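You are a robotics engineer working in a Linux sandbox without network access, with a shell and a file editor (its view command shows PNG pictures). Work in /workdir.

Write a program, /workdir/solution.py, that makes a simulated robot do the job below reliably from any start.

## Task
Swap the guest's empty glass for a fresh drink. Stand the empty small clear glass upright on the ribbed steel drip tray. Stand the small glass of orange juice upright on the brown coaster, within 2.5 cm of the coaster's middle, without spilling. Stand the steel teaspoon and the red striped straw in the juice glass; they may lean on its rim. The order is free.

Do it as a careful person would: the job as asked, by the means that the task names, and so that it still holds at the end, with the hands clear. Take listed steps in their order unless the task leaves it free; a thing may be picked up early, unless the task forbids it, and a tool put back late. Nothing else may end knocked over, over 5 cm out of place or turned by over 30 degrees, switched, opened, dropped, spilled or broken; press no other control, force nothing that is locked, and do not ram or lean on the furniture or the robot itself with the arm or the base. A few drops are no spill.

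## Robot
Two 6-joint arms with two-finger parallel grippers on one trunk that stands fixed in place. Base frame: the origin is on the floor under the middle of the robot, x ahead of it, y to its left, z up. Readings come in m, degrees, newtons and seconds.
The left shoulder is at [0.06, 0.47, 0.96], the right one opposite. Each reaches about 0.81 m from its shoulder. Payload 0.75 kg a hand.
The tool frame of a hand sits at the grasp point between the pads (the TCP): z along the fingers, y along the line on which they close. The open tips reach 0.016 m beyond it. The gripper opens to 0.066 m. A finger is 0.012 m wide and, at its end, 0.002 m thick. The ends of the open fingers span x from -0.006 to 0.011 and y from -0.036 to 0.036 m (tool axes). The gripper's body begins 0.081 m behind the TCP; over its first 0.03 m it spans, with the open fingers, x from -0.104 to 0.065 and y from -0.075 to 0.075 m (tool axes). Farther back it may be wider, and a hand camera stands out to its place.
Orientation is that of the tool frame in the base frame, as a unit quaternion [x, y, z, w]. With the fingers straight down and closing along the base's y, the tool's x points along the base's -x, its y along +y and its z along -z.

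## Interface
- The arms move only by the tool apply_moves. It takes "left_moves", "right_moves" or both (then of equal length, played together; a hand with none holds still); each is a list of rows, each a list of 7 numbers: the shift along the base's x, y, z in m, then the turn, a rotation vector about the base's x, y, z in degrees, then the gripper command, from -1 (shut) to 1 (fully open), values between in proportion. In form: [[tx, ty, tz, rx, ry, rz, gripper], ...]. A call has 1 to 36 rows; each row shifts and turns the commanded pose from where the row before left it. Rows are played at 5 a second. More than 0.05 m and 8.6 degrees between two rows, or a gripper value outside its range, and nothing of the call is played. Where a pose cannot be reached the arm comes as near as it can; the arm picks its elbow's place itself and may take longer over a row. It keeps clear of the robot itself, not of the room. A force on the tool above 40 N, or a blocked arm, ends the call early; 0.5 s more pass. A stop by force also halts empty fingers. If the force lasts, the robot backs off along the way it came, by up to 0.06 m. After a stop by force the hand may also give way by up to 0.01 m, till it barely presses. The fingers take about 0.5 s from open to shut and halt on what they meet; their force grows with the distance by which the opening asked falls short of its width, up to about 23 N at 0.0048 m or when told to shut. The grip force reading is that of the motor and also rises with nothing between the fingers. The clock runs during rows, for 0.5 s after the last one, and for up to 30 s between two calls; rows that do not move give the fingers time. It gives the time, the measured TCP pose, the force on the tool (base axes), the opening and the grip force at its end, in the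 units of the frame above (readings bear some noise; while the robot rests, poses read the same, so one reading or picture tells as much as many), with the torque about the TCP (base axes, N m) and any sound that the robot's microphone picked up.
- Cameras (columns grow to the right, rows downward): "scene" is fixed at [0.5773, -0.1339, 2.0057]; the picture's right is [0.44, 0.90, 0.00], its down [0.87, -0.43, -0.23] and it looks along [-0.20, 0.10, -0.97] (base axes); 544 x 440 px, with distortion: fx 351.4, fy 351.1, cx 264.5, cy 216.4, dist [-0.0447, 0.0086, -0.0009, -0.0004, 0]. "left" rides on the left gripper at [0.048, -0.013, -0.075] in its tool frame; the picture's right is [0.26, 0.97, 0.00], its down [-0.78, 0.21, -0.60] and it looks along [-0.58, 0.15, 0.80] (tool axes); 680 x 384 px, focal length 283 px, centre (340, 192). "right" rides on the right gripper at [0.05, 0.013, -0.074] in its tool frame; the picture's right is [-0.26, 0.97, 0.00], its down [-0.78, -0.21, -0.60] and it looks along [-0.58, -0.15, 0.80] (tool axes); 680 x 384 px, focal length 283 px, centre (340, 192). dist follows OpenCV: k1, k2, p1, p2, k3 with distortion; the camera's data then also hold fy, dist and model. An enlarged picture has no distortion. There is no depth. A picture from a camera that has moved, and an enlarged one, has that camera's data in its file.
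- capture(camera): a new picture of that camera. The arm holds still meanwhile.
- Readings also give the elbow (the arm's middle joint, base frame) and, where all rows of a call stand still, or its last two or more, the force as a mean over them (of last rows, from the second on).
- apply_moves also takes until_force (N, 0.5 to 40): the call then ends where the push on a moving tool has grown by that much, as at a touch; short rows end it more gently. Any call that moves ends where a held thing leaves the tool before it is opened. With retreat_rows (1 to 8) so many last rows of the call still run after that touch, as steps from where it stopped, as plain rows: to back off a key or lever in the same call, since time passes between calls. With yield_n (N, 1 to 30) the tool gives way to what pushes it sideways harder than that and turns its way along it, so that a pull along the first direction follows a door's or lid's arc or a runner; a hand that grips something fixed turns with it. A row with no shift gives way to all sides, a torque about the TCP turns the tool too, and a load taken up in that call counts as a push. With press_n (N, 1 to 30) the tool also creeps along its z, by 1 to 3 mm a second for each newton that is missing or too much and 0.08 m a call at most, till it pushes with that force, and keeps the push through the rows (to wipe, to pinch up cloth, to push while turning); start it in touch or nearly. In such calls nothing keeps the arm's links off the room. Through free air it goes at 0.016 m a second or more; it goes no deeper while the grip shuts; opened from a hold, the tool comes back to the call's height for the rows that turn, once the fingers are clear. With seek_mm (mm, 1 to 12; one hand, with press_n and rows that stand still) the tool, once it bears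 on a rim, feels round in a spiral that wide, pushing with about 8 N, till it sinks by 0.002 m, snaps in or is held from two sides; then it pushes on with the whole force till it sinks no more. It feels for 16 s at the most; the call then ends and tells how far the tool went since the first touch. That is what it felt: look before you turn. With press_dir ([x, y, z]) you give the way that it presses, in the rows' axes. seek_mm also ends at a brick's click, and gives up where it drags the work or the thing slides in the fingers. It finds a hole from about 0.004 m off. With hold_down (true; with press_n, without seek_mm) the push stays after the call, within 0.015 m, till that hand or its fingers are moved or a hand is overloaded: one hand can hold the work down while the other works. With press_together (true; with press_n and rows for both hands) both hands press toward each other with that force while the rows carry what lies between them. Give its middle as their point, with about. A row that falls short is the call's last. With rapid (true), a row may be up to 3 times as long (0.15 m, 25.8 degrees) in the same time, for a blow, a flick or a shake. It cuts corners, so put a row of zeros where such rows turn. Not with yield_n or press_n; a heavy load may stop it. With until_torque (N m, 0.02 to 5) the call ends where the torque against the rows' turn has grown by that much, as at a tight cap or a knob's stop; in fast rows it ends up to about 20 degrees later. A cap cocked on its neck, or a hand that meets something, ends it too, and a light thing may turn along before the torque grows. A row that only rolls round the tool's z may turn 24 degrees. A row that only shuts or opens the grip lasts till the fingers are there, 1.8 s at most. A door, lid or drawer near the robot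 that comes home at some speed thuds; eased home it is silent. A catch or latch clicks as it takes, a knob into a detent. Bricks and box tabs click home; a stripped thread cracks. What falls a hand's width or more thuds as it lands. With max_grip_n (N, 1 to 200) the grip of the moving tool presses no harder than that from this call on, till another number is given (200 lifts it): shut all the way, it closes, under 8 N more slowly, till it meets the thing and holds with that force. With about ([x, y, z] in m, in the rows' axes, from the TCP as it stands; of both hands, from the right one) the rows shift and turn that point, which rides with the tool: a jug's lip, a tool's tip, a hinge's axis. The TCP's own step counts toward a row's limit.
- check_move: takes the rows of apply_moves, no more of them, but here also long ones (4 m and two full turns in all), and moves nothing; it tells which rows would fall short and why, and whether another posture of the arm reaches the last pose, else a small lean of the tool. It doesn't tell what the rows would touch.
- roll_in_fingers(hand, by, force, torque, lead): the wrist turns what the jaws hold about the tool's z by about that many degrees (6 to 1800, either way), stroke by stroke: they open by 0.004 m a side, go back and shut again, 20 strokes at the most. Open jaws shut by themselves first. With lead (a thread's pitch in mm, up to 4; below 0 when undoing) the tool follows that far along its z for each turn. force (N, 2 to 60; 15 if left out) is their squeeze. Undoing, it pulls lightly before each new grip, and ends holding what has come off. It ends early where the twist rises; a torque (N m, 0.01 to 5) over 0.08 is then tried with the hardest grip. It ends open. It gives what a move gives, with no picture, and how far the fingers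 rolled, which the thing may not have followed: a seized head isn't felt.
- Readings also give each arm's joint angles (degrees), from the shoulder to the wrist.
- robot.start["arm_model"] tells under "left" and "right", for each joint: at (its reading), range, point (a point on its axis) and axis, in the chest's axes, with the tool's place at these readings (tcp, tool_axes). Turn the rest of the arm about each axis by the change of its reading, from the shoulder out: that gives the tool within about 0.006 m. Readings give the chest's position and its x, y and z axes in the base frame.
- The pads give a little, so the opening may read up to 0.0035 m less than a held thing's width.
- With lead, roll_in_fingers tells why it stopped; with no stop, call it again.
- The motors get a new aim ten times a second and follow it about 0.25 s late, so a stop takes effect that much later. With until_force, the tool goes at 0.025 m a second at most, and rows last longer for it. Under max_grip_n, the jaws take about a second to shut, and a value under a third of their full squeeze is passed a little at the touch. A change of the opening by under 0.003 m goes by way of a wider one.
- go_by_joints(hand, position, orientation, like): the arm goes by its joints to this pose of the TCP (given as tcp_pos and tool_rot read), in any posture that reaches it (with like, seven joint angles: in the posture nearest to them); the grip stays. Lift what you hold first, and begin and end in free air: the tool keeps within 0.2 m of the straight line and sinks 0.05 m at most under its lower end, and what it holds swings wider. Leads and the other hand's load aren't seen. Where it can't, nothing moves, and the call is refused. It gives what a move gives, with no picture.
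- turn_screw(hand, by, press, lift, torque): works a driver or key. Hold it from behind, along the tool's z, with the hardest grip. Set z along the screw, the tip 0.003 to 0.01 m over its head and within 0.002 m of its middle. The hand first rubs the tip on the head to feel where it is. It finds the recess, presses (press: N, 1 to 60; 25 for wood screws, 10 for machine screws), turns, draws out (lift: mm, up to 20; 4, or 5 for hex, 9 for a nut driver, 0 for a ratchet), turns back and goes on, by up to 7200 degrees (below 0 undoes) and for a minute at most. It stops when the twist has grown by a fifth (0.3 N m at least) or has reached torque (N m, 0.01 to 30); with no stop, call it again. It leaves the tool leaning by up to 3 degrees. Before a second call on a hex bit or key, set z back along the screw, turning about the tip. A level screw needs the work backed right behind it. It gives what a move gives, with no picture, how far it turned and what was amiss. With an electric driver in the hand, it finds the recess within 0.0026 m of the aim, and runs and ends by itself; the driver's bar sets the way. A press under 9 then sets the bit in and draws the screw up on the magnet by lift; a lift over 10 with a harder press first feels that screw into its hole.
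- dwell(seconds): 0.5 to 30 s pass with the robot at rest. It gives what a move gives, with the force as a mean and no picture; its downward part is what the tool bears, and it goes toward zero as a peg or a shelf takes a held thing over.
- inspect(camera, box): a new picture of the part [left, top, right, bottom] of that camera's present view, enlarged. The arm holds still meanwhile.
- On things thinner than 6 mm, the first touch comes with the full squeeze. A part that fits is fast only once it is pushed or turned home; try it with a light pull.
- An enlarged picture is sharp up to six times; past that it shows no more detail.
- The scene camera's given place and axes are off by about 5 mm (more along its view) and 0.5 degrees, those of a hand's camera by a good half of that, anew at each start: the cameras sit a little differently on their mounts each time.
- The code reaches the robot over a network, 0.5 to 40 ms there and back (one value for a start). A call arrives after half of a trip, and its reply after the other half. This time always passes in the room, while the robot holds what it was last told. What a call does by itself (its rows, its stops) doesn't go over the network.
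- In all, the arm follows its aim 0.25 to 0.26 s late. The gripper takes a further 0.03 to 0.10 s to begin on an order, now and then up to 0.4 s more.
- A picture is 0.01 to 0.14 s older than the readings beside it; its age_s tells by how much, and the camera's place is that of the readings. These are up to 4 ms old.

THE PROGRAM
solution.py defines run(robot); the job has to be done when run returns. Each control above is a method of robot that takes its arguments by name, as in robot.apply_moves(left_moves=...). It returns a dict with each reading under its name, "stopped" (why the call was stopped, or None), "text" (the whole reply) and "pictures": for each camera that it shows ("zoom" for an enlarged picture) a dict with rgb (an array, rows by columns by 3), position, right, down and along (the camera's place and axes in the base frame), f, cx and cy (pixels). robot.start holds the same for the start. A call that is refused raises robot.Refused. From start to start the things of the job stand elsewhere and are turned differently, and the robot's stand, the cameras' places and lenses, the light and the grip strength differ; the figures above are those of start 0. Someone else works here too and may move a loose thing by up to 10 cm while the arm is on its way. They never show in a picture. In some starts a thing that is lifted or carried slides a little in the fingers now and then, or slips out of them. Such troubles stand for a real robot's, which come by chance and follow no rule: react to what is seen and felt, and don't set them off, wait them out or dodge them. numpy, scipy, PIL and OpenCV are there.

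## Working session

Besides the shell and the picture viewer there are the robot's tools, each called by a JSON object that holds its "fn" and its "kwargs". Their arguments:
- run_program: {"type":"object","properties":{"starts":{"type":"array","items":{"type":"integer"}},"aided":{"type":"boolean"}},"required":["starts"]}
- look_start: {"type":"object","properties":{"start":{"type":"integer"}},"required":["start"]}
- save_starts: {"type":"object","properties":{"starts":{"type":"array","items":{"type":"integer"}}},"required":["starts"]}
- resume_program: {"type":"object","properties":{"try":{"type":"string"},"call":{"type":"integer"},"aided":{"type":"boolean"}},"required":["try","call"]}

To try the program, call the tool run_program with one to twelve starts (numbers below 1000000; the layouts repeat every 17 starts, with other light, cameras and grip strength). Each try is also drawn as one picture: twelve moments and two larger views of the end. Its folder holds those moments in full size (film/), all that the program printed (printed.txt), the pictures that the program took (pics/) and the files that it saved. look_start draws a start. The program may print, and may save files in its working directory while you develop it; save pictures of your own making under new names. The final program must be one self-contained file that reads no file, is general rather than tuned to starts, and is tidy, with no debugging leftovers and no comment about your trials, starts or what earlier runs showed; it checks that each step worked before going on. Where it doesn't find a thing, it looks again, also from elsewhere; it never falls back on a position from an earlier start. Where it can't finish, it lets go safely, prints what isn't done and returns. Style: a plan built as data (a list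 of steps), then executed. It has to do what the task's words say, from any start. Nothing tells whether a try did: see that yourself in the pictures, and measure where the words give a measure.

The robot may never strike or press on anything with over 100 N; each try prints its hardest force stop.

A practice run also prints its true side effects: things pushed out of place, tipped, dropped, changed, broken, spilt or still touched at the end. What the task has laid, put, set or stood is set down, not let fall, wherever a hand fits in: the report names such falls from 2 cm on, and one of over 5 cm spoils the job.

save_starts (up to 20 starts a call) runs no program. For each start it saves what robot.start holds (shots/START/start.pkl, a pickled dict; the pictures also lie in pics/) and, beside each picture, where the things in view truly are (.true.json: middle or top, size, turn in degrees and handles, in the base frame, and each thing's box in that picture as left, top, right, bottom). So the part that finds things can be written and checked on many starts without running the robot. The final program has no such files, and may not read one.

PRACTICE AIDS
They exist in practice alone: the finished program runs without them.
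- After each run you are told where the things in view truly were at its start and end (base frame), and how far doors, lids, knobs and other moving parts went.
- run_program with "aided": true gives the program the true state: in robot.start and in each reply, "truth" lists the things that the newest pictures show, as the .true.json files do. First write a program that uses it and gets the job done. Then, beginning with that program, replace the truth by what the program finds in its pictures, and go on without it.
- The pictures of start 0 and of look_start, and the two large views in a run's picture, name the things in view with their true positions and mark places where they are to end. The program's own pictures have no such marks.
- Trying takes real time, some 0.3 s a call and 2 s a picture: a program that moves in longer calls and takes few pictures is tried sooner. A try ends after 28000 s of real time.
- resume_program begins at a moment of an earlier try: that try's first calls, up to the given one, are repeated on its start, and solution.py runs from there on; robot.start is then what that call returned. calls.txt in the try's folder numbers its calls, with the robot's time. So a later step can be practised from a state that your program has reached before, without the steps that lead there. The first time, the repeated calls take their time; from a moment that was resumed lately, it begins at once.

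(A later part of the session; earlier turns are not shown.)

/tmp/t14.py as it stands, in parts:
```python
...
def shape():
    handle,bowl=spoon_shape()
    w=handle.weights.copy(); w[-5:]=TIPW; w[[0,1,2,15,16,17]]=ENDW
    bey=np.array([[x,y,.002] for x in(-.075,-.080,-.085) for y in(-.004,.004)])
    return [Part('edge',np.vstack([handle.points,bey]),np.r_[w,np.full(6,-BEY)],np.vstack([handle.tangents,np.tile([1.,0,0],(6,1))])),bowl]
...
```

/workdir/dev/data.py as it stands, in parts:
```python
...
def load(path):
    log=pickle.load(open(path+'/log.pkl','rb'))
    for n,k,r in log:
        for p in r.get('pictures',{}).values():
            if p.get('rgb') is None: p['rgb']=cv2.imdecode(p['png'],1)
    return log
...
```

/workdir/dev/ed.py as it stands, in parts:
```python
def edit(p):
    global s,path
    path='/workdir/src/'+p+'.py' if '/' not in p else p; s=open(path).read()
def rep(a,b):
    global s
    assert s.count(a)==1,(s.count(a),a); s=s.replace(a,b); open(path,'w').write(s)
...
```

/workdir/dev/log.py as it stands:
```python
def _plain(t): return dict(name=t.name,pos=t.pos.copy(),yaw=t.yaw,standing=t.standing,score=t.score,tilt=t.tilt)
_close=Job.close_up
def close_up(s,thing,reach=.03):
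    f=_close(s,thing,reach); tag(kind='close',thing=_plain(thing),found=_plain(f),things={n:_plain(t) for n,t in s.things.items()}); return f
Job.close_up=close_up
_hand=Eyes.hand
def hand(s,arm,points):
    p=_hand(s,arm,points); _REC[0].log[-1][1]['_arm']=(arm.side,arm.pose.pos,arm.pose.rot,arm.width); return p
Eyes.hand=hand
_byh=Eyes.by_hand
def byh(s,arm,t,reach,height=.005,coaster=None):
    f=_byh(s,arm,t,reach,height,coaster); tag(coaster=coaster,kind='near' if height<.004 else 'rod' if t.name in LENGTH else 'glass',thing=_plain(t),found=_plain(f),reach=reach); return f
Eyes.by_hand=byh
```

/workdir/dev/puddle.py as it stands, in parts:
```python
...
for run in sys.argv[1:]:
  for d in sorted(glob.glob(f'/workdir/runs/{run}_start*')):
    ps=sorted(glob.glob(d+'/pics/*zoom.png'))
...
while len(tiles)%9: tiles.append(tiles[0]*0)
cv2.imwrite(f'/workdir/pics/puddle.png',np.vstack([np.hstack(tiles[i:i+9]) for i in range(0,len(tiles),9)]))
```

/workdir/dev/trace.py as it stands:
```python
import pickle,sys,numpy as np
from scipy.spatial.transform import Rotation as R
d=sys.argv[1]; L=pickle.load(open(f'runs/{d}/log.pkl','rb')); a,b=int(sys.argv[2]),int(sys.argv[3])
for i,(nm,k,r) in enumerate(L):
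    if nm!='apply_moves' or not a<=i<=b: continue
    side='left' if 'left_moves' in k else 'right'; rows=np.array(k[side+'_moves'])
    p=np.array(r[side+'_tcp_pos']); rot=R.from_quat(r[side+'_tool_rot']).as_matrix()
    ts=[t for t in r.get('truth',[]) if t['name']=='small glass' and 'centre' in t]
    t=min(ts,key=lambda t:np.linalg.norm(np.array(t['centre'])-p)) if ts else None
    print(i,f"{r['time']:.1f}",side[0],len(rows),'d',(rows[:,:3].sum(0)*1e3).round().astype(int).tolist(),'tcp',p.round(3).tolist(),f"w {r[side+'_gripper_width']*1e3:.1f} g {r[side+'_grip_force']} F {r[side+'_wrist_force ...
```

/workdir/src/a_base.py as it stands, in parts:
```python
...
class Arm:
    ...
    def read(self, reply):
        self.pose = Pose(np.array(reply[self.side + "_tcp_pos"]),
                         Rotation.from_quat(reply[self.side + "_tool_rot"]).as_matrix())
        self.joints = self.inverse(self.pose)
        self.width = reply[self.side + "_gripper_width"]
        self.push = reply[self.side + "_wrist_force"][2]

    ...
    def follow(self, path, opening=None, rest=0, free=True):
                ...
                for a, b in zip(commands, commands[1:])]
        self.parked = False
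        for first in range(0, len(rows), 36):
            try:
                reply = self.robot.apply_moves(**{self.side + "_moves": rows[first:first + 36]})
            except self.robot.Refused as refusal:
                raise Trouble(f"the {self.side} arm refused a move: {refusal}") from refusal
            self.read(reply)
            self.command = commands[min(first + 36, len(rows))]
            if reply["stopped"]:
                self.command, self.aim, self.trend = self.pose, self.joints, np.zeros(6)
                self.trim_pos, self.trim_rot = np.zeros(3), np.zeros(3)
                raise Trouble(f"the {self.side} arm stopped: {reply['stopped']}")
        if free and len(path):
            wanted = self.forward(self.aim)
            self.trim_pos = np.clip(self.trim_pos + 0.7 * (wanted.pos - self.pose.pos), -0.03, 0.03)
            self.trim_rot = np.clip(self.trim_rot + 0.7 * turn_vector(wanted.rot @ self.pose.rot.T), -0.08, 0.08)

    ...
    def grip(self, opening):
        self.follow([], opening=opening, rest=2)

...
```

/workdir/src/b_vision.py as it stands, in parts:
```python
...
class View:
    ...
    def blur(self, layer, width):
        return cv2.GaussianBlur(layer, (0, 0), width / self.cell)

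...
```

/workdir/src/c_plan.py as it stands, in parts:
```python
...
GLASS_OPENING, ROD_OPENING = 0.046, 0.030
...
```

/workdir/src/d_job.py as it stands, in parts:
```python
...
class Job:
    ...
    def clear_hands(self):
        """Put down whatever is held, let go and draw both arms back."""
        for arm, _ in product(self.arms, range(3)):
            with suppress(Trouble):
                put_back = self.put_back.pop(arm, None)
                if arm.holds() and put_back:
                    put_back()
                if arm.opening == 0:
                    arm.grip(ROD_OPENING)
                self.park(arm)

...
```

```bash
cd /workdir; grep -n "glass juice" runs/030_start*/notes.txt; python3 dev/trace.py 030_start1097 76 100 | cut -c1-260; python3 dev/slide.py 030
```

```text
runs/030_start1053/notes.txt:28:[74 90s c35] glass juice left side 1 tilt 20 cost 0.5
runs/030_start108/notes.txt:27:[71 96s c37] glass juice left side 1 tilt 36 cost 1.4
runs/030_start1097/notes.txt:26:[70 98s c35] glass juice left side 1 tilt 28 cost 0.9
runs/030_start127/notes.txt:26:[68 98s c35] glass juice right side 1 tilt 20 cost 0.6
runs/030_start131/notes.txt:25:[69 95s c35] glass juice left side 1 tilt 36 cost 2.0
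runs/030_start2009/notes.txt:26:[72 87s c36] glass juice left side 1 tilt 10 cost 0.1
76 112.4 l 1 d [0, 0, 0] tcp [0.555, 0.132, 0.962] w 26.0 g 0.2 F [-16.5, 11.8, -3.0] ([0.538, 0.094, 0.943], -59.0, 0, 0.9, [16, -38, 19])  
77 113.7 l 1 d [0, 0, 0] tcp [0.556, 0.131, 0.963] w 23.4 g 0.1 F [2.2, -1.3, 4.5] ([0.537, 0.094, 0.943], -61.0, 0, 0.9, [18, -38, 19])  
78 114.4 l 1 d [0, 0, 0] tcp [0.556, 0.131, 0.963] w 19.5 g 0.7 F [-4.4, 2.2, 1.4] ([0.537, 0.095, 0.943], -61.0, 1, 0.9, [18, -37, 18])  
79 115.6 l 1 d [0, 0, 0] tcp [0.556, 0.131, 0.962] w 16.4 g 0.2 F [-6.9, 4.3, 0.3] ([0.537, 0.095, 0.943], -61.0, 2, 0.899, [18, -37, 18])  
80 116.8 l 1 d [0, 0, 0] tcp [0.556, 0.131, 0.962] w 13.5 g 0.2 F [-7.3, 4.3, 1.2] ([0.537, 0.096, 0.944], -62.0, 2, 0.899, [18, -36, 17])  
81 117.6 l 1 d [0, 0, 0] tcp [0.556, 0.131, 0.962] w 9.7 g 0.5 F [-7.6, 3.9, 0.3] ([0.538, 0.097, 0.944], -61.0, 4, 0.898, [17, -35, 17])  
82 119.0 l 1 d [0, 0, 0] tcp [0.556, 0.13, 0.962] w 7.4 g 4.6 F [-6.7, 3.9, 0.5] ([0.538, 0.098, 0.944], -62.0, 3, 0.898, [18, -34, 17]) stopped in row 1 (left hand): the held thing left the tool; the commanded pose is now the measured one 
83 121.6 l 23 d [-293, 511, 160] tcp [0.566, 0.329, 1.057] w 5.8 g 0.0 F [-18.2, 5.4, -6.9] ([0.565, 0.296, 0.971], -26.0, 7, 0.923, [31, -27, 82]) stopped in row 11 (left hand): the held thing left the tool; the commanded pose is now the measured one 
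84 125.3 l 16 d [-303, 312, 65] tcp [0.27, 0.643, 1.125] w 5.8 g 0.1 F [11.4, 7.8, 7.9] ([0.567, 0.397, 0.954], -64.0, 0, 0.911, [-66, -378, 175])  
030_start108 41 dz -6 shift 7 w 4.2->7.4 tilt 1->7 foot 0.925 grip 0.8
030_start108 42 dz 2 shift 5 w 7.4->3.1 tilt 7->3 foot 0.934 grip 32.7
030_start108 86 dz -3 shift 5 w 5.5->4.4 tilt 5->4 foot 0.915 grip 32.6
030_start1097 41 dz -4 shift 4 w 4.2->4.0 tilt 3->2 foot 0.930 grip 3.3
030_start1097 42 dz -0 shift 1 w 4.0->3.4 tilt 2->3 foot 0.932 grip 3.3
030_start1097 43 dz -7 shift 7 w 3.4->3.0 tilt 3->4 foot 0.927 grip 32.4
030_start127 37 dz 1 shift 2 w 3.6->2.6 tilt 2->3 foot 0.927 grip 21.8
030_start127 39 dz -0 shift 1 w 2.8->2.4 tilt 7->7 foot 0.935 grip 21.9
030_start131 84 dz -1 shift 1 w 7.3->7.0 tilt 1->1 foot 0.913 grip 25.2
030_start131 85 dz -1 shift 2 w 7.0->6.6 tilt 1->2 foot 0.927 grip 24.8
12 holds 112.80000000000005 s aloft
```

```bash
cd /workdir; python3 - <<'EOF'
exec(open('/workdir/dev/ed.py').read())
edit('a_base')
rep('''            self.command = commands[min(first + 36, len(rows))]
            if reply["stopped"]:
                self.command, self.aim, self.trend = self.pose, self.joints, np.zeros(6)
''','''            self.command = self.pose if reply["stopped"] else commands[min(first + 36, len(rows))]
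            if reply["stopped"] and len(path):
                self.aim, self.trend = self.joints, np.zeros(6)
''')
edit('d_job')
rep('''                if arm.opening == 0:
                    arm.grip(ROD_OPENING)
''','''                if min(arm.opening, arm.width) < 0.02:
                    arm.grip(ROD_OPENING)
''')
EOF
./build.sh dev/log.py; sed -n '/def follow/,/def line_path/p' src/a_base.py
```

```text
    def follow(self, path, opening=None, rest=0, free=True):
        """Go through joint positions. In free air, what is missed at the end trims later commands."""
        if opening is not None:
            self.opening = opening
        if free and len(path):
            self.aim = self.joints
        commands = [self.command]
        for q in path:
            self.trend = np.clip(self.trend + (q - self.aim) / rad(0.12), -1, 1)
            self.aim = q
            ahead = self.forward(q + JOINT_LAG * self.trend)
            ahead, last = Pose(ahead.pos + self.trim_pos, turn(self.trim_rot) @ ahead.rot), commands[-1]
            parts = int(max(np.linalg.norm(ahead.pos - last.pos) / 0.048,
                            np.linalg.norm(turn_vector(ahead.rot @ last.rot.T)) / rad(8.4))) + 1
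            commands += [last.towards(ahead, (k + 1) / parts) for k in range(parts)]
        commands += [commands[-1]] * rest
        grip = float(np.clip(2 * self.opening / FULL_OPENING - 1, -1, 1))
        rows = [[*map(float, b.pos - a.pos), *map(float, np.degrees(turn_vector(b.rot @ a.rot.T))), grip]
                for a, b in zip(commands, commands[1:])]
        self.parked = False
        for first in range(0, len(rows), 36):
            try:
                reply = self.robot.apply_moves(**{self.side + "_moves": rows[first:first + 36]})
            except self.robot.Refused as refusal:
                raise Trouble(f"the {self.side} arm refused a move: {refusal}") from refusal
            self.read(reply)
            self.command = self.pose if reply["stopped"] else commands[min(first + 36, len(rows))]
            if reply["stopped"] and len(path):
                self.aim, self.trend = self.joints, np.zeros(6)
                self.trim_pos, self.trim_rot = np.zeros(3), np.zeros(3)
                raise Trouble(f"the {self.side} arm stopped: {reply['stopped']}")
        if free and len(path):
            wanted = self.forward(self.aim)
            self.trim_pos = np.clip(self.trim_pos + 0.7 * (wanted.pos - self.pose.pos), -0.03, 0.03)
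            self.trim_rot = np.clip(self.trim_rot + 0.7 * turn_vector(wanted.rot @ self.pose.rot.T), -0.08, 0.08)

    def line_path(self, start, end, speed=0.12):
```

{"fn": "run_program", "kwargs": {"starts": [1097,1001,1002,1003,1004,1005,1006,1007,1008,1009,1010,1013], "aided": true}}

```text
start 1097: the program ran to its end; ended at 293 s after 210 calls; force stops 0; side effects: none; picture: runs/031_start1097/film.png
truly, at the start (base frame, m): small glass middle [0.41, 0.178, 0.949], turned -90.0 degrees; steel drip tray middle [0.574, 0.415, 0.905], turned 147.0 degrees; small glass middle [0.54, 0.093, 0.943], turned -54.0 degrees; coaster middle [0.41, 0.178, 0.903], turned -90.0 degrees; teaspoon middle [0.514, -0.061, 0.907], turned -42.0 degrees; small glass top [0.54, 0.093, 0.908], turned -54.0 degrees; paper straw middle [0.504, -0.187, 0.903], turned 6.0 degrees
truly, at the end (base frame, m): small glass middle [0.564, 0.431, 0.954], turned -61.0 degrees; steel drip tray middle [0.574, 0.415, 0.905], turned 147.0 degrees; small glass middle [0.404, 0.183, 0.949], turned -88.0 degrees; coaster middle [0.411, 0.178, 0.903], turned -90.0 degrees; teaspoon middle [0.399, 0.166, 0.971], turned 91.0 degrees; small glass top [0.404, 0.183, 0.914], turned -88.0 degrees; paper straw middle [0.383, 0.172, 1.001], turned 23.0 degrees
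all done

start 1001: the program ran to its end; ended at 235 s after 179 calls; force stops 0; side effects: none; picture: runs/031_start1001/film.png
truly, at the start (base frame, m): small glass middle [0.46, -0.006, 0.949], turned -90.0 degrees; steel drip tray middle [0.473, 0.198, 0.905], turned -171.0 degrees; small glass middle [0.501, -0.133, 0.943], turned 121.0 degrees; coaster middle [0.46, -0.006, 0.903], turned -90.0 degrees; teaspoon middle [0.569, -0.286, 0.907], turned -13.0 degrees; small glass top [0.501, -0.133, 0.908], turned 121.0 degrees; paper straw middle [0.551, -0.407, 0.903], turned -48.0 degrees
truly, at the end (base frame, m): small glass middle [0.463, 0.198, 0.954], turned -78.0 degrees; steel drip tray middle [0.473, 0.198, 0.905], turned -171.0 degrees; small glass middle [0.464, -0.007, 0.949], turned 153.0 degrees; coaster middle [0.461, -0.005, 0.903], turned -90.0 degrees; teaspoon middle [0.469, 0.01, 0.971], turned -88.0 degrees; small glass top [0.464, -0.007, 0.914], turned 153.0 degrees; paper straw middle [0.427, -0.001, 1.0], turned -29.0 degrees
all done

start 1002: the program ran to its end; ended at 257 s after 187 calls; force stops 0; side effects: none; picture: runs/031_start1002/film.png
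truly, at the start (base frame, m): small glass middle [0.46, 0.135, 0.949], turned -90.0 degrees; steel drip tray middle [0.547, 0.433, 0.905], turned -178.0 degrees; small glass middle [0.426, 0.012, 0.943], turned 52.0 degrees; coaster middle [0.46, 0.135, 0.903], turned -90.0 degrees; teaspoon middle [0.528, -0.073, 0.907], turned 2.0 degrees; small glass top [0.426, 0.012, 0.908], turned 52.0 degrees; paper straw middle [0.508, -0.354, 0.903], turned -138.0 degrees
truly, at the end (base frame, m): small glass middle [0.555, 0.427, 0.954], turned -51.0 degrees; steel drip tray middle [0.547, 0.433, 0.905], turned -178.0 degrees; small glass middle [0.461, 0.129, 0.949], turned 45.0 degrees; coaster middle [0.46, 0.135, 0.903], turned -90.0 degrees; teaspoon middle [0.444, 0.128, 0.97], turned 9.0 degrees; small glass top [0.461, 0.129, 0.914], turned 45.0 degrees; paper straw middle [0.445, 0.096, 0.998], turned -133.0 degrees
all done

start 1003: the program ran to its end; ended at 323 s after 222 calls; force stops 0; side effects: none; picture: runs/031_start1003/film.png
truly, at the start (base frame, m): small glass middle [0.499, 0.14, 0.949], turned -90.0 degrees; steel drip tray middle [0.404, 0.347, 0.905], turned -178.0 degrees; small glass middle [0.466, 0.025, 0.943], turned -66.0 degrees; coaster middle [0.499, 0.14, 0.903], turned -90.0 degrees; teaspoon middle [0.51, -0.19, 0.907], turned -96.0 degrees; small glass top [0.466, 0.025, 0.908], turned -66.0 degrees; paper straw middle [0.68, -0.281, 0.903], turned 139.0 degrees
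truly, at the end (base frame, m): small glass middle [0.41, 0.347, 0.954], turned -77.0 degrees; steel drip tray middle [0.404, 0.347, 0.905], turned -178.0 degrees; small glass middle [0.492, 0.141, 0.949], turned -85.0 degrees; coaster middle [0.499, 0.14, 0.903], turned -90.0 degrees; teaspoon middle [0.477, 0.13, 0.97], turned 52.0 degrees; paper straw middle [0.455, 0.128, 0.999], turned -168.0 degrees
all done

start 1004: the program ran to its end; ended at 307 s after 220 calls; force stops 0; side effects: none; picture: runs/031_start1004/film.png
truly, at the start (base frame, m): small glass middle [0.46, 0.144, 0.949], turned -90.0 degrees; steel drip tray middle [0.614, 0.279, 0.905], turned -174.0 degrees; small glass middle [0.435, -0.067, 0.943], turned -152.0 degrees; coaster middle [0.46, 0.144, 0.903], turned -90.0 degrees; teaspoon middle [0.596, -0.103, 0.907], turned -151.0 degrees; small glass top [0.435, -0.067, 0.908], turned -152.0 degrees; paper straw middle [0.529, -0.282, 0.903], turned -118.0 degrees
truly, at the end (base frame, m): small glass middle [0.603, 0.285, 0.954], turned -88.0 degrees; steel drip tray middle [0.614, 0.279, 0.905], turned -174.0 degrees; small glass middle [0.465, 0.153, 0.949], turned -169.0 degrees; coaster middle [0.46, 0.144, 0.903], turned -90.0 degrees; teaspoon middle [0.455, 0.138, 0.972], turned 67.0 degrees; paper straw middle [0.435, 0.14, 0.996], turned -162.0 degrees
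all done

start 1005: the program ran to its end; ended at 324 s after 234 calls; force stops 0; side effects: none; picture: runs/031_start1005/film.png
truly, at the start (base frame, m): small glass middle [0.46, 0.256, 0.949], turned -90.0 degrees; steel drip tray middle [0.552, 0.464, 0.905], turned 44.0 degrees; small glass middle [0.516, 0.079, 0.943], turned -47.0 degrees; coaster middle [0.46, 0.256, 0.903], turned -90.0 degrees; teaspoon middle [0.5, -0.014, 0.907], turned 0.0 degrees; small glass top [0.516, 0.079, 0.908], turned -47.0 degrees; paper straw middle [0.552, -0.2, 0.903], turned 51.0 degrees
truly, at the end (base frame, m): small glass middle [0.54, 0.455, 0.954], turned -80.0 degrees; steel drip tray middle [0.552, 0.464, 0.905], turned 44.0 degrees; small glass middle [0.451, 0.249, 0.949], turned -48.0 degrees; coaster middle [0.461, 0.256, 0.903], turned -90.0 degrees; teaspoon middle [0.462, 0.235, 0.97], turned 133.0 degrees; small glass top [0.451, 0.249, 0.914], turned -48.0 degrees; paper straw middle [0.488, 0.252, 0.998], turned -11.0 degrees
stand the straw in the juice: the juice has moved
all done

start 1006: the program ran to its end; ended at 356 s after 260 calls; force stops 0; side effects: none; picture: runs/031_start1006/film.png
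truly, at the start (base frame, m): small glass middle [0.41, 0.264, 0.949], turned -90.0 degrees; steel drip tray middle [0.449, 0.495, 0.905], turned 136.0 degrees; small glass middle [0.395, 0.162, 0.943], turned -106.0 degrees; coaster middle [0.41, 0.264, 0.903], turned -90.0 degrees; teaspoon middle [0.472, -0.003, 0.907], turned 37.0 degrees; small glass top [0.395, 0.162, 0.908], turned -106.0 degrees; paper straw middle [0.495, -0.137, 0.903], turned -5.0 degrees
truly, at the end (base frame, m): small glass middle [0.459, 0.491, 0.954], turned -55.0 degrees; steel drip tray middle [0.449, 0.495, 0.905], turned 136.0 degrees; small glass middle [0.412, 0.26, 0.949], turned -85.0 degrees; coaster middle [0.41, 0.263, 0.903], turned -90.0 degrees; teaspoon middle [0.422, 0.246, 0.97], turned 123.0 degrees; small glass top [0.412, 0.26, 0.914], turned -85.0 degrees; paper straw middle [0.45, 0.258, 1.0], turned 158.0 degrees
all done

start 1007: the program ran to its end; ended at 305 s after 221 calls; force stops 0; side effects: none; picture: runs/031_start1007/film.png
truly, at the start (base frame, m): small glass middle [0.46, 0.156, 0.949], turned -90.0 degrees; steel drip tray middle [0.525, 0.368, 0.905], turned 153.0 degrees; small glass middle [0.418, -0.017, 0.943], turned -60.0 degrees; coaster middle [0.46, 0.156, 0.903], turned -90.0 degrees; teaspoon middle [0.544, -0.14, 0.907], turned 137.0 degrees; small glass top [0.418, -0.017, 0.908], turned -60.0 degrees; paper straw middle [0.557, -0.302, 0.903], turned -44.0 degrees
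truly, at the end (base frame, m): small glass middle [0.537, 0.364, 0.954], turned -72.0 degrees; steel drip tray middle [0.525, 0.368, 0.905], turned 152.0 degrees; small glass middle [0.459, 0.155, 0.949], turned -53.0 degrees; coaster middle [0.461, 0.157, 0.903], turned -90.0 degrees; teaspoon middle [0.462, 0.138, 0.97], turned 112.0 degrees; small glass top [0.459, 0.155, 0.914], turned -53.0 degrees; paper straw middle [0.447, 0.137, 1.003], turned 49.0 degrees
all done

start 1008: the program ran to its end; ended at 322 s after 224 calls; force stops 0; side effects: none; picture: runs/031_start1008/film.png
truly, at the start (base frame, m): small glass middle [0.46, -0.014, 0.949], turned -90.0 degrees; steel drip tray middle [0.612, 0.231, 0.905], turned 88.0 degrees; small glass middle [0.577, -0.159, 0.943], turned 12.0 degrees; coaster middle [0.46, -0.014, 0.903], turned -90.0 degrees; teaspoon middle [0.541, -0.301, 0.907], turned 173.0 degrees; small glass top [0.577, -0.159, 0.908], turned 12.0 degrees; paper straw middle [0.594, -0.365, 0.903], turned -2.0 degrees
truly, at the end (base frame, m): small glass middle [0.606, 0.224, 0.954], turned -31.0 degrees; steel drip tray middle [0.612, 0.231, 0.905], turned 88.0 degrees; small glass middle [0.456, -0.015, 0.949], turned 25.0 degrees; coaster middle [0.461, -0.014, 0.903], turned -90.0 degrees; teaspoon middle [0.473, -0.013, 0.97], turned 177.0 degrees; small glass top [0.456, -0.015, 0.914], turned 25.0 degrees; paper straw middle [0.481, -0.044, 0.999], turned 140.0 degrees
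all done

start 1009: the program ran to its end; ended at 269 s after 192 calls; force stops 0; side effects: none; picture: runs/031_start1009/film.png
truly, at the start (base frame, m): small glass middle [0.46, 0.093, 0.949], turned -90.0 degrees; steel drip tray middle [0.487, 0.337, 0.905], turned -114.0 degrees; small glass middle [0.416, -0.064, 0.943], turned -106.0 degrees; coaster middle [0.46, 0.093, 0.903], turned -90.0 degrees; teaspoon middle [0.517, -0.194, 0.907], turned 34.0 degrees; paper straw middle [0.511, -0.33, 0.903], turned 24.0 degrees
truly, at the end (base frame, m): small glass middle [0.483, 0.356, 0.954], turned -74.0 degrees; steel drip tray middle [0.487, 0.337, 0.905], turned -114.0 degrees; small glass middle [0.464, 0.103, 0.949], turned -119.0 degrees; coaster middle [0.461, 0.093, 0.903], turned -90.0 degrees; teaspoon middle [0.48, 0.098, 0.97], turned 154.0 degrees; small glass top [0.464, 0.102, 0.914], turned -119.0 degrees; paper straw middle [0.459, 0.066, 0.999], turned 103.0 degrees
all done

start 1010: the program ran to its end; ended at 296 s after 217 calls; force stops 0; side effects: none; picture: runs/031_start1010/film.png
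truly, at the start (base frame, m): small glass middle [0.41, 0.021, 0.949], turned -90.0 degrees; steel drip tray middle [0.429, 0.212, 0.905], turned 2.0 degrees; small glass middle [0.391, -0.158, 0.943], turned -67.0 degrees; coaster middle [0.41, 0.021, 0.903], turned -90.0 degrees; teaspoon middle [0.56, -0.218, 0.907], turned -123.0 degrees; small glass top [0.391, -0.158, 0.908], turned -67.0 degrees; paper straw middle [0.541, -0.324, 0.903], turned 173.0 degrees
truly, at the end (base frame, m): small glass middle [0.442, 0.209, 0.954], turned -62.0 degrees; steel drip tray middle [0.429, 0.212, 0.905], turned 2.0 degrees; small glass middle [0.403, 0.019, 0.949], turned -47.0 degrees; coaster middle [0.411, 0.021, 0.903], turned -90.0 degrees; teaspoon middle [0.406, 0.035, 0.97], turned -88.0 degrees; small glass top [0.403, 0.019, 0.914], turned -47.0 degrees; paper straw middle [0.367, 0.031, 0.999], turned 143.0 degrees
all done

start 1013: the program ran to its end; ended at 376 s after 283 calls; force stops 0; side effects: none; picture: runs/031_start1013/film.png
truly, at the start (base frame, m): small glass middle [0.585, 0.14, 0.949], turned -90.0 degrees; steel drip tray middle [0.603, 0.42, 0.905], turned 153.0 degrees; small glass middle [0.469, -0.084, 0.943], turned 70.0 degrees; coaster middle [0.585, 0.14, 0.903], turned -90.0 degrees; teaspoon middle [0.64, -0.144, 0.907], turned -157.0 degrees; small glass top [0.469, -0.084, 0.908], turned 70.0 degrees; paper straw middle [0.592, -0.286, 0.903], turned -128.0 degrees
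truly, at the end (base frame, m): small glass middle [0.597, 0.424, 0.954], turned -85.0 degrees; steel drip tray middle [0.603, 0.42, 0.905], turned 153.0 degrees; small glass middle [0.589, 0.136, 0.949], turned 77.0 degrees; coaster middle [0.586, 0.141, 0.903], turned -90.0 degrees; teaspoon middle [0.605, 0.148, 0.971], turned -169.0 degrees; small glass top [0.589, 0.136, 0.914], turned 77.0 degrees; paper straw middle [0.588, 0.171, 0.996], turned -99.0 degrees
all done
```

```bash
cd /workdir; cat > dev/puddle2.py <<'EOF'
import sys,glob,json,cv2,numpy as np
tiles=[]
for run in sys.argv[1:]:
  for d in sorted(glob.glob(f'/workdir/runs/{run}_start*')):
    im=cv2.imread(sorted(glob.glob(d+'/film/*.png'))[-1]); j=json.load(open(d+'/pics/000_scene.json'))
    s=im.shape[1]/cv2.imread(d+'/pics/000_scene.png').shape[1]
    x,y=np.mgrid[-80:80,-150:150]*0.0022
    P=np.dstack([x+.49,y+.04,0*x+.9])-np.array(j['position']); dep=P@np.array(j['along'])
    u=(s*(j['cx']+j['f']*(P@np.array(j['right']))/dep)).astype(np.float32); v=(s*(j['cy']+j['f']*(P@np.array(j['down']))/dep)).astype(np.float32)
    t=cv2.remap(im,u,v,cv2.INTER_CUBIC); t=((t/255.)**.65*255).astype(np.uint8)
    cv2.putText(t,d.split('/')[-1].replace('_start',' '),(4,14),0,.45,(0,255,0),1); tiles.append(t)
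while len(tiles)%4: tiles.append(tiles[0]*0)
cv2.imwrite(f'/workdir/pics/puddle.png',np.vstack([np.hstack(tiles[i:i+4]) for i in range(0,len(tiles),4)]))
EOF
python3 dev/puddle2.py 026 030 031; python3 dev/slide.py 031; python3 - <<'EOF'
import pickle,glob
for d in sorted(glob.glob('/workdir/runs/03[01]_start*')):
    L=pickle.load(open(d+'/log.pkl','rb'))
    for i,(n,k,r) in enumerate(L):
        if r.get('stopped') or r.get('sound'): print(d[-13:],i,r.get('stopped'),r.get('sound'))
EOF
python3 dev/carry.py 031 | cut -c1-200
```

```text
031_start1001 42 dz 1 shift 12 w 9.6->3.8 tilt 17->5 foot 0.925 grip 32.8
031_start1002 47 dz -1 shift 1 w 3.9->3.1 tilt 2->3 foot 0.932 grip 31.2
031_start1006 41 dz 0 shift 1 w 4.4->4.1 tilt 0->1 foot 0.939 grip 4.5
031_start1006 91 dz -3 shift 3 w 4.4->4.1 tilt 1->1 foot 0.928 grip 5.4
031_start1008 88 dz -4 shift 4 w 5.5->5.4 tilt 0->6 foot 0.926 grip 24.2
031_start1009 86 dz -3 shift 3 w 6.4->6.2 tilt 4->2 foot 0.917 grip 24.3
25 holds 267.6999999999998 s aloft
030_start1097 82 stopped in row 1 (left hand): the held thing left the tool; the commanded pose is now the measured one None
030_start1097 83 stopped in row 11 (left hand): the held thing left the tool; the commanded pose is now the measured one None
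031_start1097 39 stopped in row 1 (left hand): the held thing left the tool; the commanded pose is now the measured one None
031_start1001 empty left -1 36 grip z 0.980 (foot 0.906) | lifted +24 miss -9 foot 5 t17 | carried +35 miss 3 foot 28 t5 | ends on 11  reach 0.43,-0.04->0.44,0.16
031_start1001 juice right 1 28 grip z 0.975 (foot 0.900) | lifted +23 miss -10 foot 23 t2 | carried +32 miss -1 foot 32 t3 | ends on 6  reach 0.48,-0.11->0.43,0.01
031_start1002 empty left 1 10 grip z 0.972 (foot 0.906) | lifted +26 miss -8 foot 31 t2 | carried +34 miss 0 foot 40 t2 | ends on 11  reach 0.48,0.16->0.56,0.46
031_start1002 juice left 1 20 grip z 0.969 (foot 0.900) | lifted +21 miss -14 foot 21 t2 | carried +35 miss 0 foot 35 t2 | ends on 6  reach 0.45,0.04->0.48,0.16
031_start1003 empty left 1 20 grip z 0.982 (foot 0.906) | lifted +23 miss -9 foot 28 t3 | carried +34 miss 2 foot 39 t4 | ends on 11  reach 0.52,0.17->0.42,0.38
031_start1003 juice left 1 28 grip z 0.977 (foot 0.900) | lifted +21 miss -13 foot 18 t1 | carried +35 miss 1 foot 34 t1 | ends on 6  reach 0.48,0.06->0.52,0.17
031_start1004 empty left 1 20 grip z 0.975 (foot 0.906) | lifted +27 miss -6 foot 35 t2 | carried +32 miss -1 foot 41 t2 | ends on 11  reach 0.48,0.18->0.62,0.32
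031_start1004 juice left 1 36 grip z 0.974 (foot 0.900) | lifted +15 miss -18 foot 9 t5 | carried +34 miss 1 foot 27 t6 | ends on 6  reach 0.46,-0.03->0.48,0.18
031_start1005 empty left 1 10 grip z 0.973 (foot 0.906) | lifted +29 miss -4 foot 37 t3 | carried +34 miss 0 foot 42 t3 | ends on 11  reach 0.47,0.28->0.54,0.49
031_start1005 juice left 1 28 grip z 0.971 (foot 0.900) | lifted +22 miss -12 foot 20 t4 | carried +36 miss 2 foot 34 t5 | ends on 6  reach 0.53,0.10->0.47,0.28
031_start1006 empty left 1 10 grip z 0.971 (foot 0.906) | lifted +30 miss -3 foot 39 t1 | carried +33 miss -1 foot 41 t1 | ends on 11  reach 0.43,0.30->0.46,0.52
031_start1006 juice left 1 10 grip z 0.966 (foot 0.900) | lifted +28 miss -6 foot 24 t1 | carried +35 miss 1 foot 27 t1 | ends on 6  reach 0.42,0.19->0.43,0.29
031_start1007 empty left 1 10 grip z 0.970 (foot 0.906) | lifted +29 miss -6 foot 33 t2 | carried +35 miss 0 foot 40 t2 | ends on 11  reach 0.48,0.18->0.55,0.40
031_start1007 juice left 1 28 grip z 0.969 (foot 0.900) | lifted +21 miss -12 foot 19 t5 | carried +35 miss 2 foot 32 t6 | ends on 6  reach 0.45,0.00->0.48,0.18
031_start1008 empty left -1 28 grip z 0.976 (foot 0.906) | lifted +23 miss -9 foot 28 t3 | carried +34 miss 2 foot 36 t2 | ends on 11  reach 0.42,-0.03->0.59,0.19
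031_start1008 juice right 1 28 grip z 0.970 (foot 0.900) | lifted +33 miss 0 foot 26 t6 | carried +39 miss 6 foot 32 t6 | ends on 6  reach 0.56,-0.12->0.43,0.01
031_start1009 empty left 1 20 grip z 0.974 (foot 0.906) | lifted +25 miss -7 foot 31 t2 | carried +33 miss 0 foot 39 t3 | ends on 11  reach 0.48,0.12->0.50,0.39
031_start1009 juice left 1 36 grip z 0.972 (foot 0.900) | lifted +20 miss -14 foot 17 t2 | carried +36 miss 3 foot 33 t4 | ends on 6  reach 0.44,-0.03->0.49,0.12
031_start1010 empty left 1 20 grip z 0.970 (foot 0.906) | lifted +24 miss -10 foot 27 t6 | carried +35 miss 2 foot 37 t6 | ends on 11  reach 0.44,0.04->0.46,0.24
031_start1010 juice right -1 28 grip z 0.973 (foot 0.900) | lifted +31 miss -5 foot 30 t4 | carried +34 miss -2 foot 33 t4 | ends on 6  reach 0.41,-0.18->0.44,-0.00
031_start1013 empty left 1 28 grip z 0.980 (foot 0.906) | lifted +24 miss -8 foot 28 t5 | carried +33 miss 2 foot 41 t6 | ends on 11  reach 0.59,0.17->0.60,0.46
031_start1013 juice left 1 44 grip z 0.981 (foot 0.900) | lifted +21 miss -13 foot 19 t5 | carried +36 miss 1 foot 39 t7 | ends on 6  reach 0.49,-0.06->0.60,0.16
031_start1097 empty left 1 10 grip z 0.968 (foot 0.906) | lifted +31 miss -2 foot 35 t1 | carried +32 miss -1 foot 35 t1 | ends on 11  reach 0.43,0.21->0.57,0.46
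031_start1097 juice left 1 28 grip z 0.964 (foot 0.900) | lifted +22 miss -12 foot 20 t2 | carried +37 miss 3 foot 35 t2 | ends on 6  reach 0.55,0.13->0.43,0.21
```

View /workdir/pics/puddle.png

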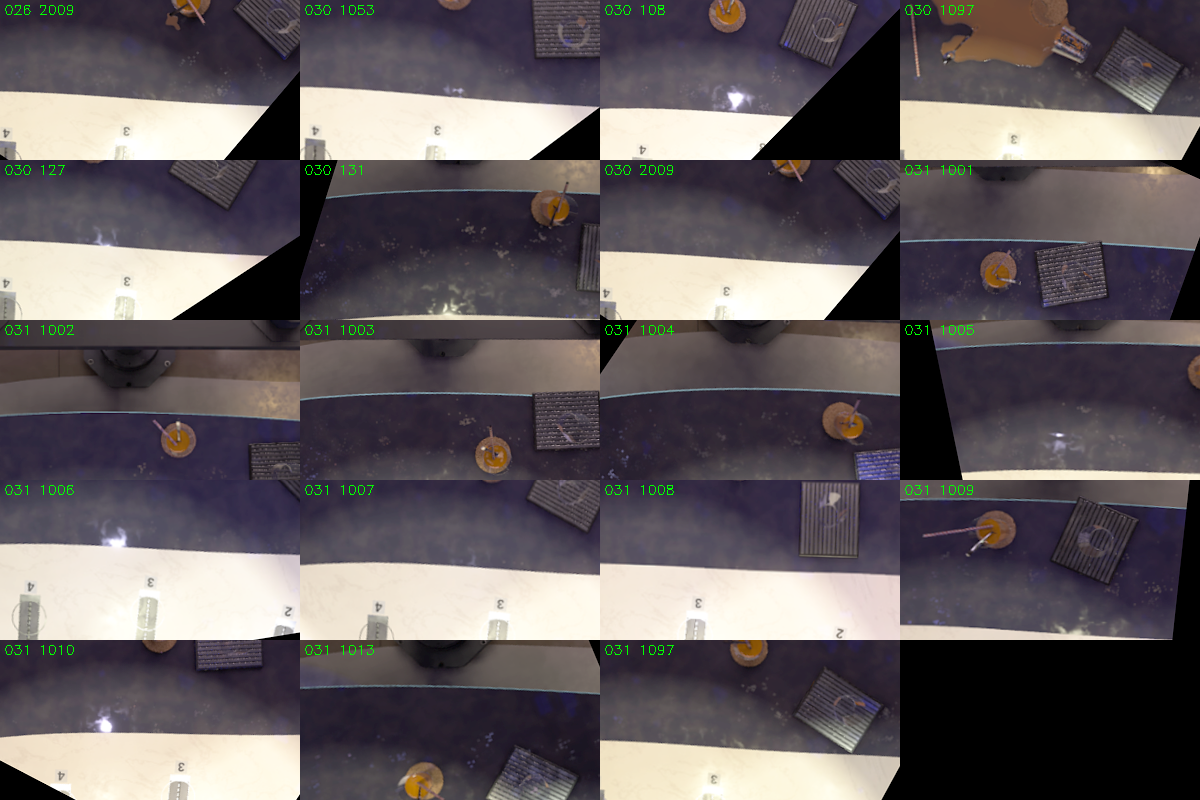

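```bash
cd /workdir; cat > dev/puddle2.py <<'EOF'
import sys,glob,json,cv2,numpy as np
tiles=[]
for run in sys.argv[1:]:
  for d in sorted(glob.glob(f'/workdir/runs/{run}_start*')):
    fs=sorted(glob.glob(d+'/film/*.png')); im=cv2.imread(fs[-1])
    def orange(p):
        b,g,r=np.moveaxis(cv2.blur(cv2.imread(p).astype(np.float32),(7,7)),2,0)
        y,x=np.unravel_index(cv2.blur((r-2.5*b).clip(0),(9,9)).argmax(),r.shape); return np.array([x,y])
    c=(orange(fs[1])+orange(fs[-1]))/2; s=im.shape[1]/544
    t=cv2.resize(cv2.getRectSubPix(im,(int(170*s),int(150*s)),tuple(map(float,c))),(340,300),interpolation=cv2.INTER_CUBIC); t=((t/255.)**.65*255).astype(np.uint8)
    cv2.putText(t,d.split('/')[-1].replace('_start',' '),(4,14),0,.45,(0,255,0),1); tiles.append(t)
while len(tiles)%4: tiles.append(tiles[0]*0)
cv2.imwrite(f'/workdir/pics/puddle.png',np.vstack([np.hstack(tiles[i:i+4]) for i in range(0,len(tiles),4)]))
EOF
python3 dev/puddle2.py 031; python3 dev/trace.py 031_start1001 30 46 | cut -c1-200; python3 dev/trace.py 031_start1006 86 96 | cut -c1-200
```

```text
30 44.6 l 6 d [36, -30, -62] tcp [0.429, -0.034, 0.979] w 45.9 g 0.0 F [-11.8, 18.0, -3.3] ([0.46, -0.006, 0.949], -90.0, 0, 0.906, [22, 38, 27])  
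31 45.5 l 2 d [0, -1, 0] tcp [0.43, -0.036, 0.98] w 45.9 g 0.1 F [-8.5, 12.0, 0.4] ([0.46, -0.006, 0.949], -90.0, 0, 0.906, [24, 38, 26])  
32 46.4 l 1 d [0, 0, 0] tcp [0.43, -0.036, 0.979] w 25.9 g 0.0 F [-11.5, 17.8, -5.3] ([0.46, -0.006, 0.949], -90.0, 0, 0.906, [24, 38, 26])  
33 47.6 l 1 d [0, 0, 0] tcp [0.431, -0.036, 0.979] w 23.1 g 0.1 F [-12.2, 18.4, -3.9] ([0.46, -0.006, 0.949], -90.0, 0, 0.906, [25, 38, 26])  
34 48.9 l 1 d [0, 0, 0] tcp [0.431, -0.036, 0.98] w 19.9 g 0.4 F [-7.0, 12.4, -1.9] ([0.46, -0.006, 0.949], -89.0, 0, 0.906, [25, 38, 26])  
35 50.1 l 1 d [0, 0, 0] tcp [0.431, -0.036, 0.98] w 15.9 g 0.0 F [-7.4, 11.9, -2.2] ([0.459, -0.004, 0.949], -85.0, 0, 0.906, [27, 38, 24])  
36 50.8 l 1 d [0, 0, 0] tcp [0.431, -0.036, 0.98] w 13.0 g 0.0 F [-8.0, 12.7, -2.3] ([0.458, -0.003, 0.949], -82.0, 0, 0.906, [28, 38, 24])  
37 52.0 l 1 d [0, 0, 0] tcp [0.431, -0.037, 0.98] w 9.9 g 0.2 F [-7.8, 12.0, -1.4] ([0.457, -0.003, 0.949], -81.0, 0, 0.906, [29, 37, 23])  
38 53.2 l 1 d [0, 0, 0] tcp [0.431, -0.037, 0.98] w 7.0 g 3.7 F [-3.9, 6.1, 0.3] ([0.456, -0.004, 0.949], -81.0, 2, 0.905, [29, 36, 23])  
39 54.2 l 1 d [0, 0, 0] tcp [0.431, -0.037, 0.98] w 6.3 g 25.8 F [-4.1, 6.5, 0.0] ([0.457, -0.004, 0.95], -81.0, 2, 0.905, [27, 37, 22])  
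40 55.1 l 2 d [0, 0, 0] tcp [0.431, -0.037, 0.979] w 6.3 g 26.2 F [-3.6, 5.9, 1.4] ([0.457, -0.004, 0.95], -81.0, 3, 0.905, [27, 37, 22])  
41 56.8 l 5 d [0, 8, 53] tcp [0.432, -0.032, 1.004] w 9.6 g 0.7 F [-0.1, 0.6, -9.8] ([0.454, -0.006, 0.962], -81.0, 17, 0.905, [30, 28, 34])  
42 58.1 l 4 d [-1, 35, 0] tcp [0.431, 0.002, 1.012] w 3.8 g 32.8 F [13.3, -20.3, 2.2] ([0.464, 0.033, 0.971], -91.0, 5, 0.925, [27, 39, 37])  
43 59.4 l 4 d [2, 61, 0] tcp [0.435, 0.063, 1.017] w 3.8 g 33.3 F [11.6, -15.0, -0.4] ([0.465, 0.096, 0.976], -86.0, 6, 0.929, [27, 39, 37])  
44 60.7 l 4 d [1, 60, -4] tcp [0.435, 0.124, 1.017] w 3.8 g 33.3 F [11.5, -14.5, 1.9] ([0.463, 0.159, 0.976], -81.0, 5, 0.93, [26, 39, 37])  
45 62.1 l 4 d [2, 39, -3] tcp [0.438, 0.163, 1.015] w 3.8 g 33.2 F [12.7, -12.9, 1.6] ([0.463, 0.199, 0.975], -78.0, 5, 0.928, [26, 39, 37])  
46 62.8 l 1 d [1, -1, -23] tcp [0.437, 0.165, 1.009] w 3.8 g 33.3 F [2.0, -2.3, 5.6] ([0.463, 0.2, 0.969], -78.0, 5, 0.922, [26, 39, 37])  
86 108.3 l 1 d [0, 0, 0] tcp [0.42, 0.188, 0.969] w 6.4 g 0.7 F [5.6, -3.9, 0.1] ([0.394, 0.161, 0.943], -106.0, 0, 0.9, [5, -34, 30])  
87 109.5 l 1 d [0, 0, 0] tcp [0.42, 0.188, 0.969] w 4.4 g 6.0 F [7.3, -4.3, 0.8] ([0.397, 0.158, 0.943], -100.0, 0, 0.9, [1, -34, 31])  
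88 115.3 l 2 d [0, 0, 0] tcp [0.42, 0.188, 0.969] w 4.3 g 5.3 F [5.0, -3.2, 0.5] ([0.397, 0.158, 0.943], -99.0, 0, 0.9, [1, -34, 31])  
89 117.0 l 5 d [1, 10, 38] tcp [0.42, 0.196, 0.994] w 4.4 g 6.0 F [-0.7, -0.5, -12.2] ([0.397, 0.167, 0.967], -99.0, 1, 0.924, [2, -33, 31])  
90 118.3 l 4 d [1, 40, -1] tcp [0.423, 0.234, 1.002] w 4.4 g 5.8 F [17.2, -10.2, 2.6] ([0.403, 0.204, 0.975], -95.0, 1, 0.932, [2, -32, 32])  
91 119.6 l 4 d [5, 53, -2] tcp [0.429, 0.287, 1.002] w 4.1 g 5.4 F [16.7, -8.0, 0.3] ([0.412, 0.254, 0.972], -86.0, 1, 0.928, [2, -32, 35])  
92 120.3 l 1 d [0, 9, -2] tcp [0.428, 0.295, 1.001] w 4.1 g 4.8 F [16.9, -7.5, 0.5] ([0.411, 0.262, 0.97], -86.0, 1, 0.927, [3, -33, 35])  
93 121.0 l 1 d [1, -1, -19] tcp [0.428, 0.297, 0.995] w 4.1 g 5.1 F [4.3, -1.0, 4.9] ([0.411, 0.265, 0.964], -86.0, 1, 0.921, [3, -32, 35])  
94 121.9 l 2 d [4, -4, 3] tcp [0.428, 0.296, 0.994] w 4.1 g 4.9 F [-13.6, 7.5, -6.6] ([0.412, 0.264, 0.963], -85.0, 1, 0.92, [2, -32, 35])  
95 122.7 l 1 d [-3, 1, -9] tcp [0.429, 0.295, 0.991] w 4.1 g 4.9 F [-0.5, -1.2, 2.0] ([0.412, 0.262, 0.961], -86.0, 1, 0.917, [3, -32, 35])  
96 123.4 l 1 d [0, 0, -4] tcp [0.428, 0.294, 0.987] w 4.1 g 5.6 F [1.7, -0.9, 5.6] ([0.411, 0.262, 0.957], -86.0, 1, 0.913, [3, -32, 35])  
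```

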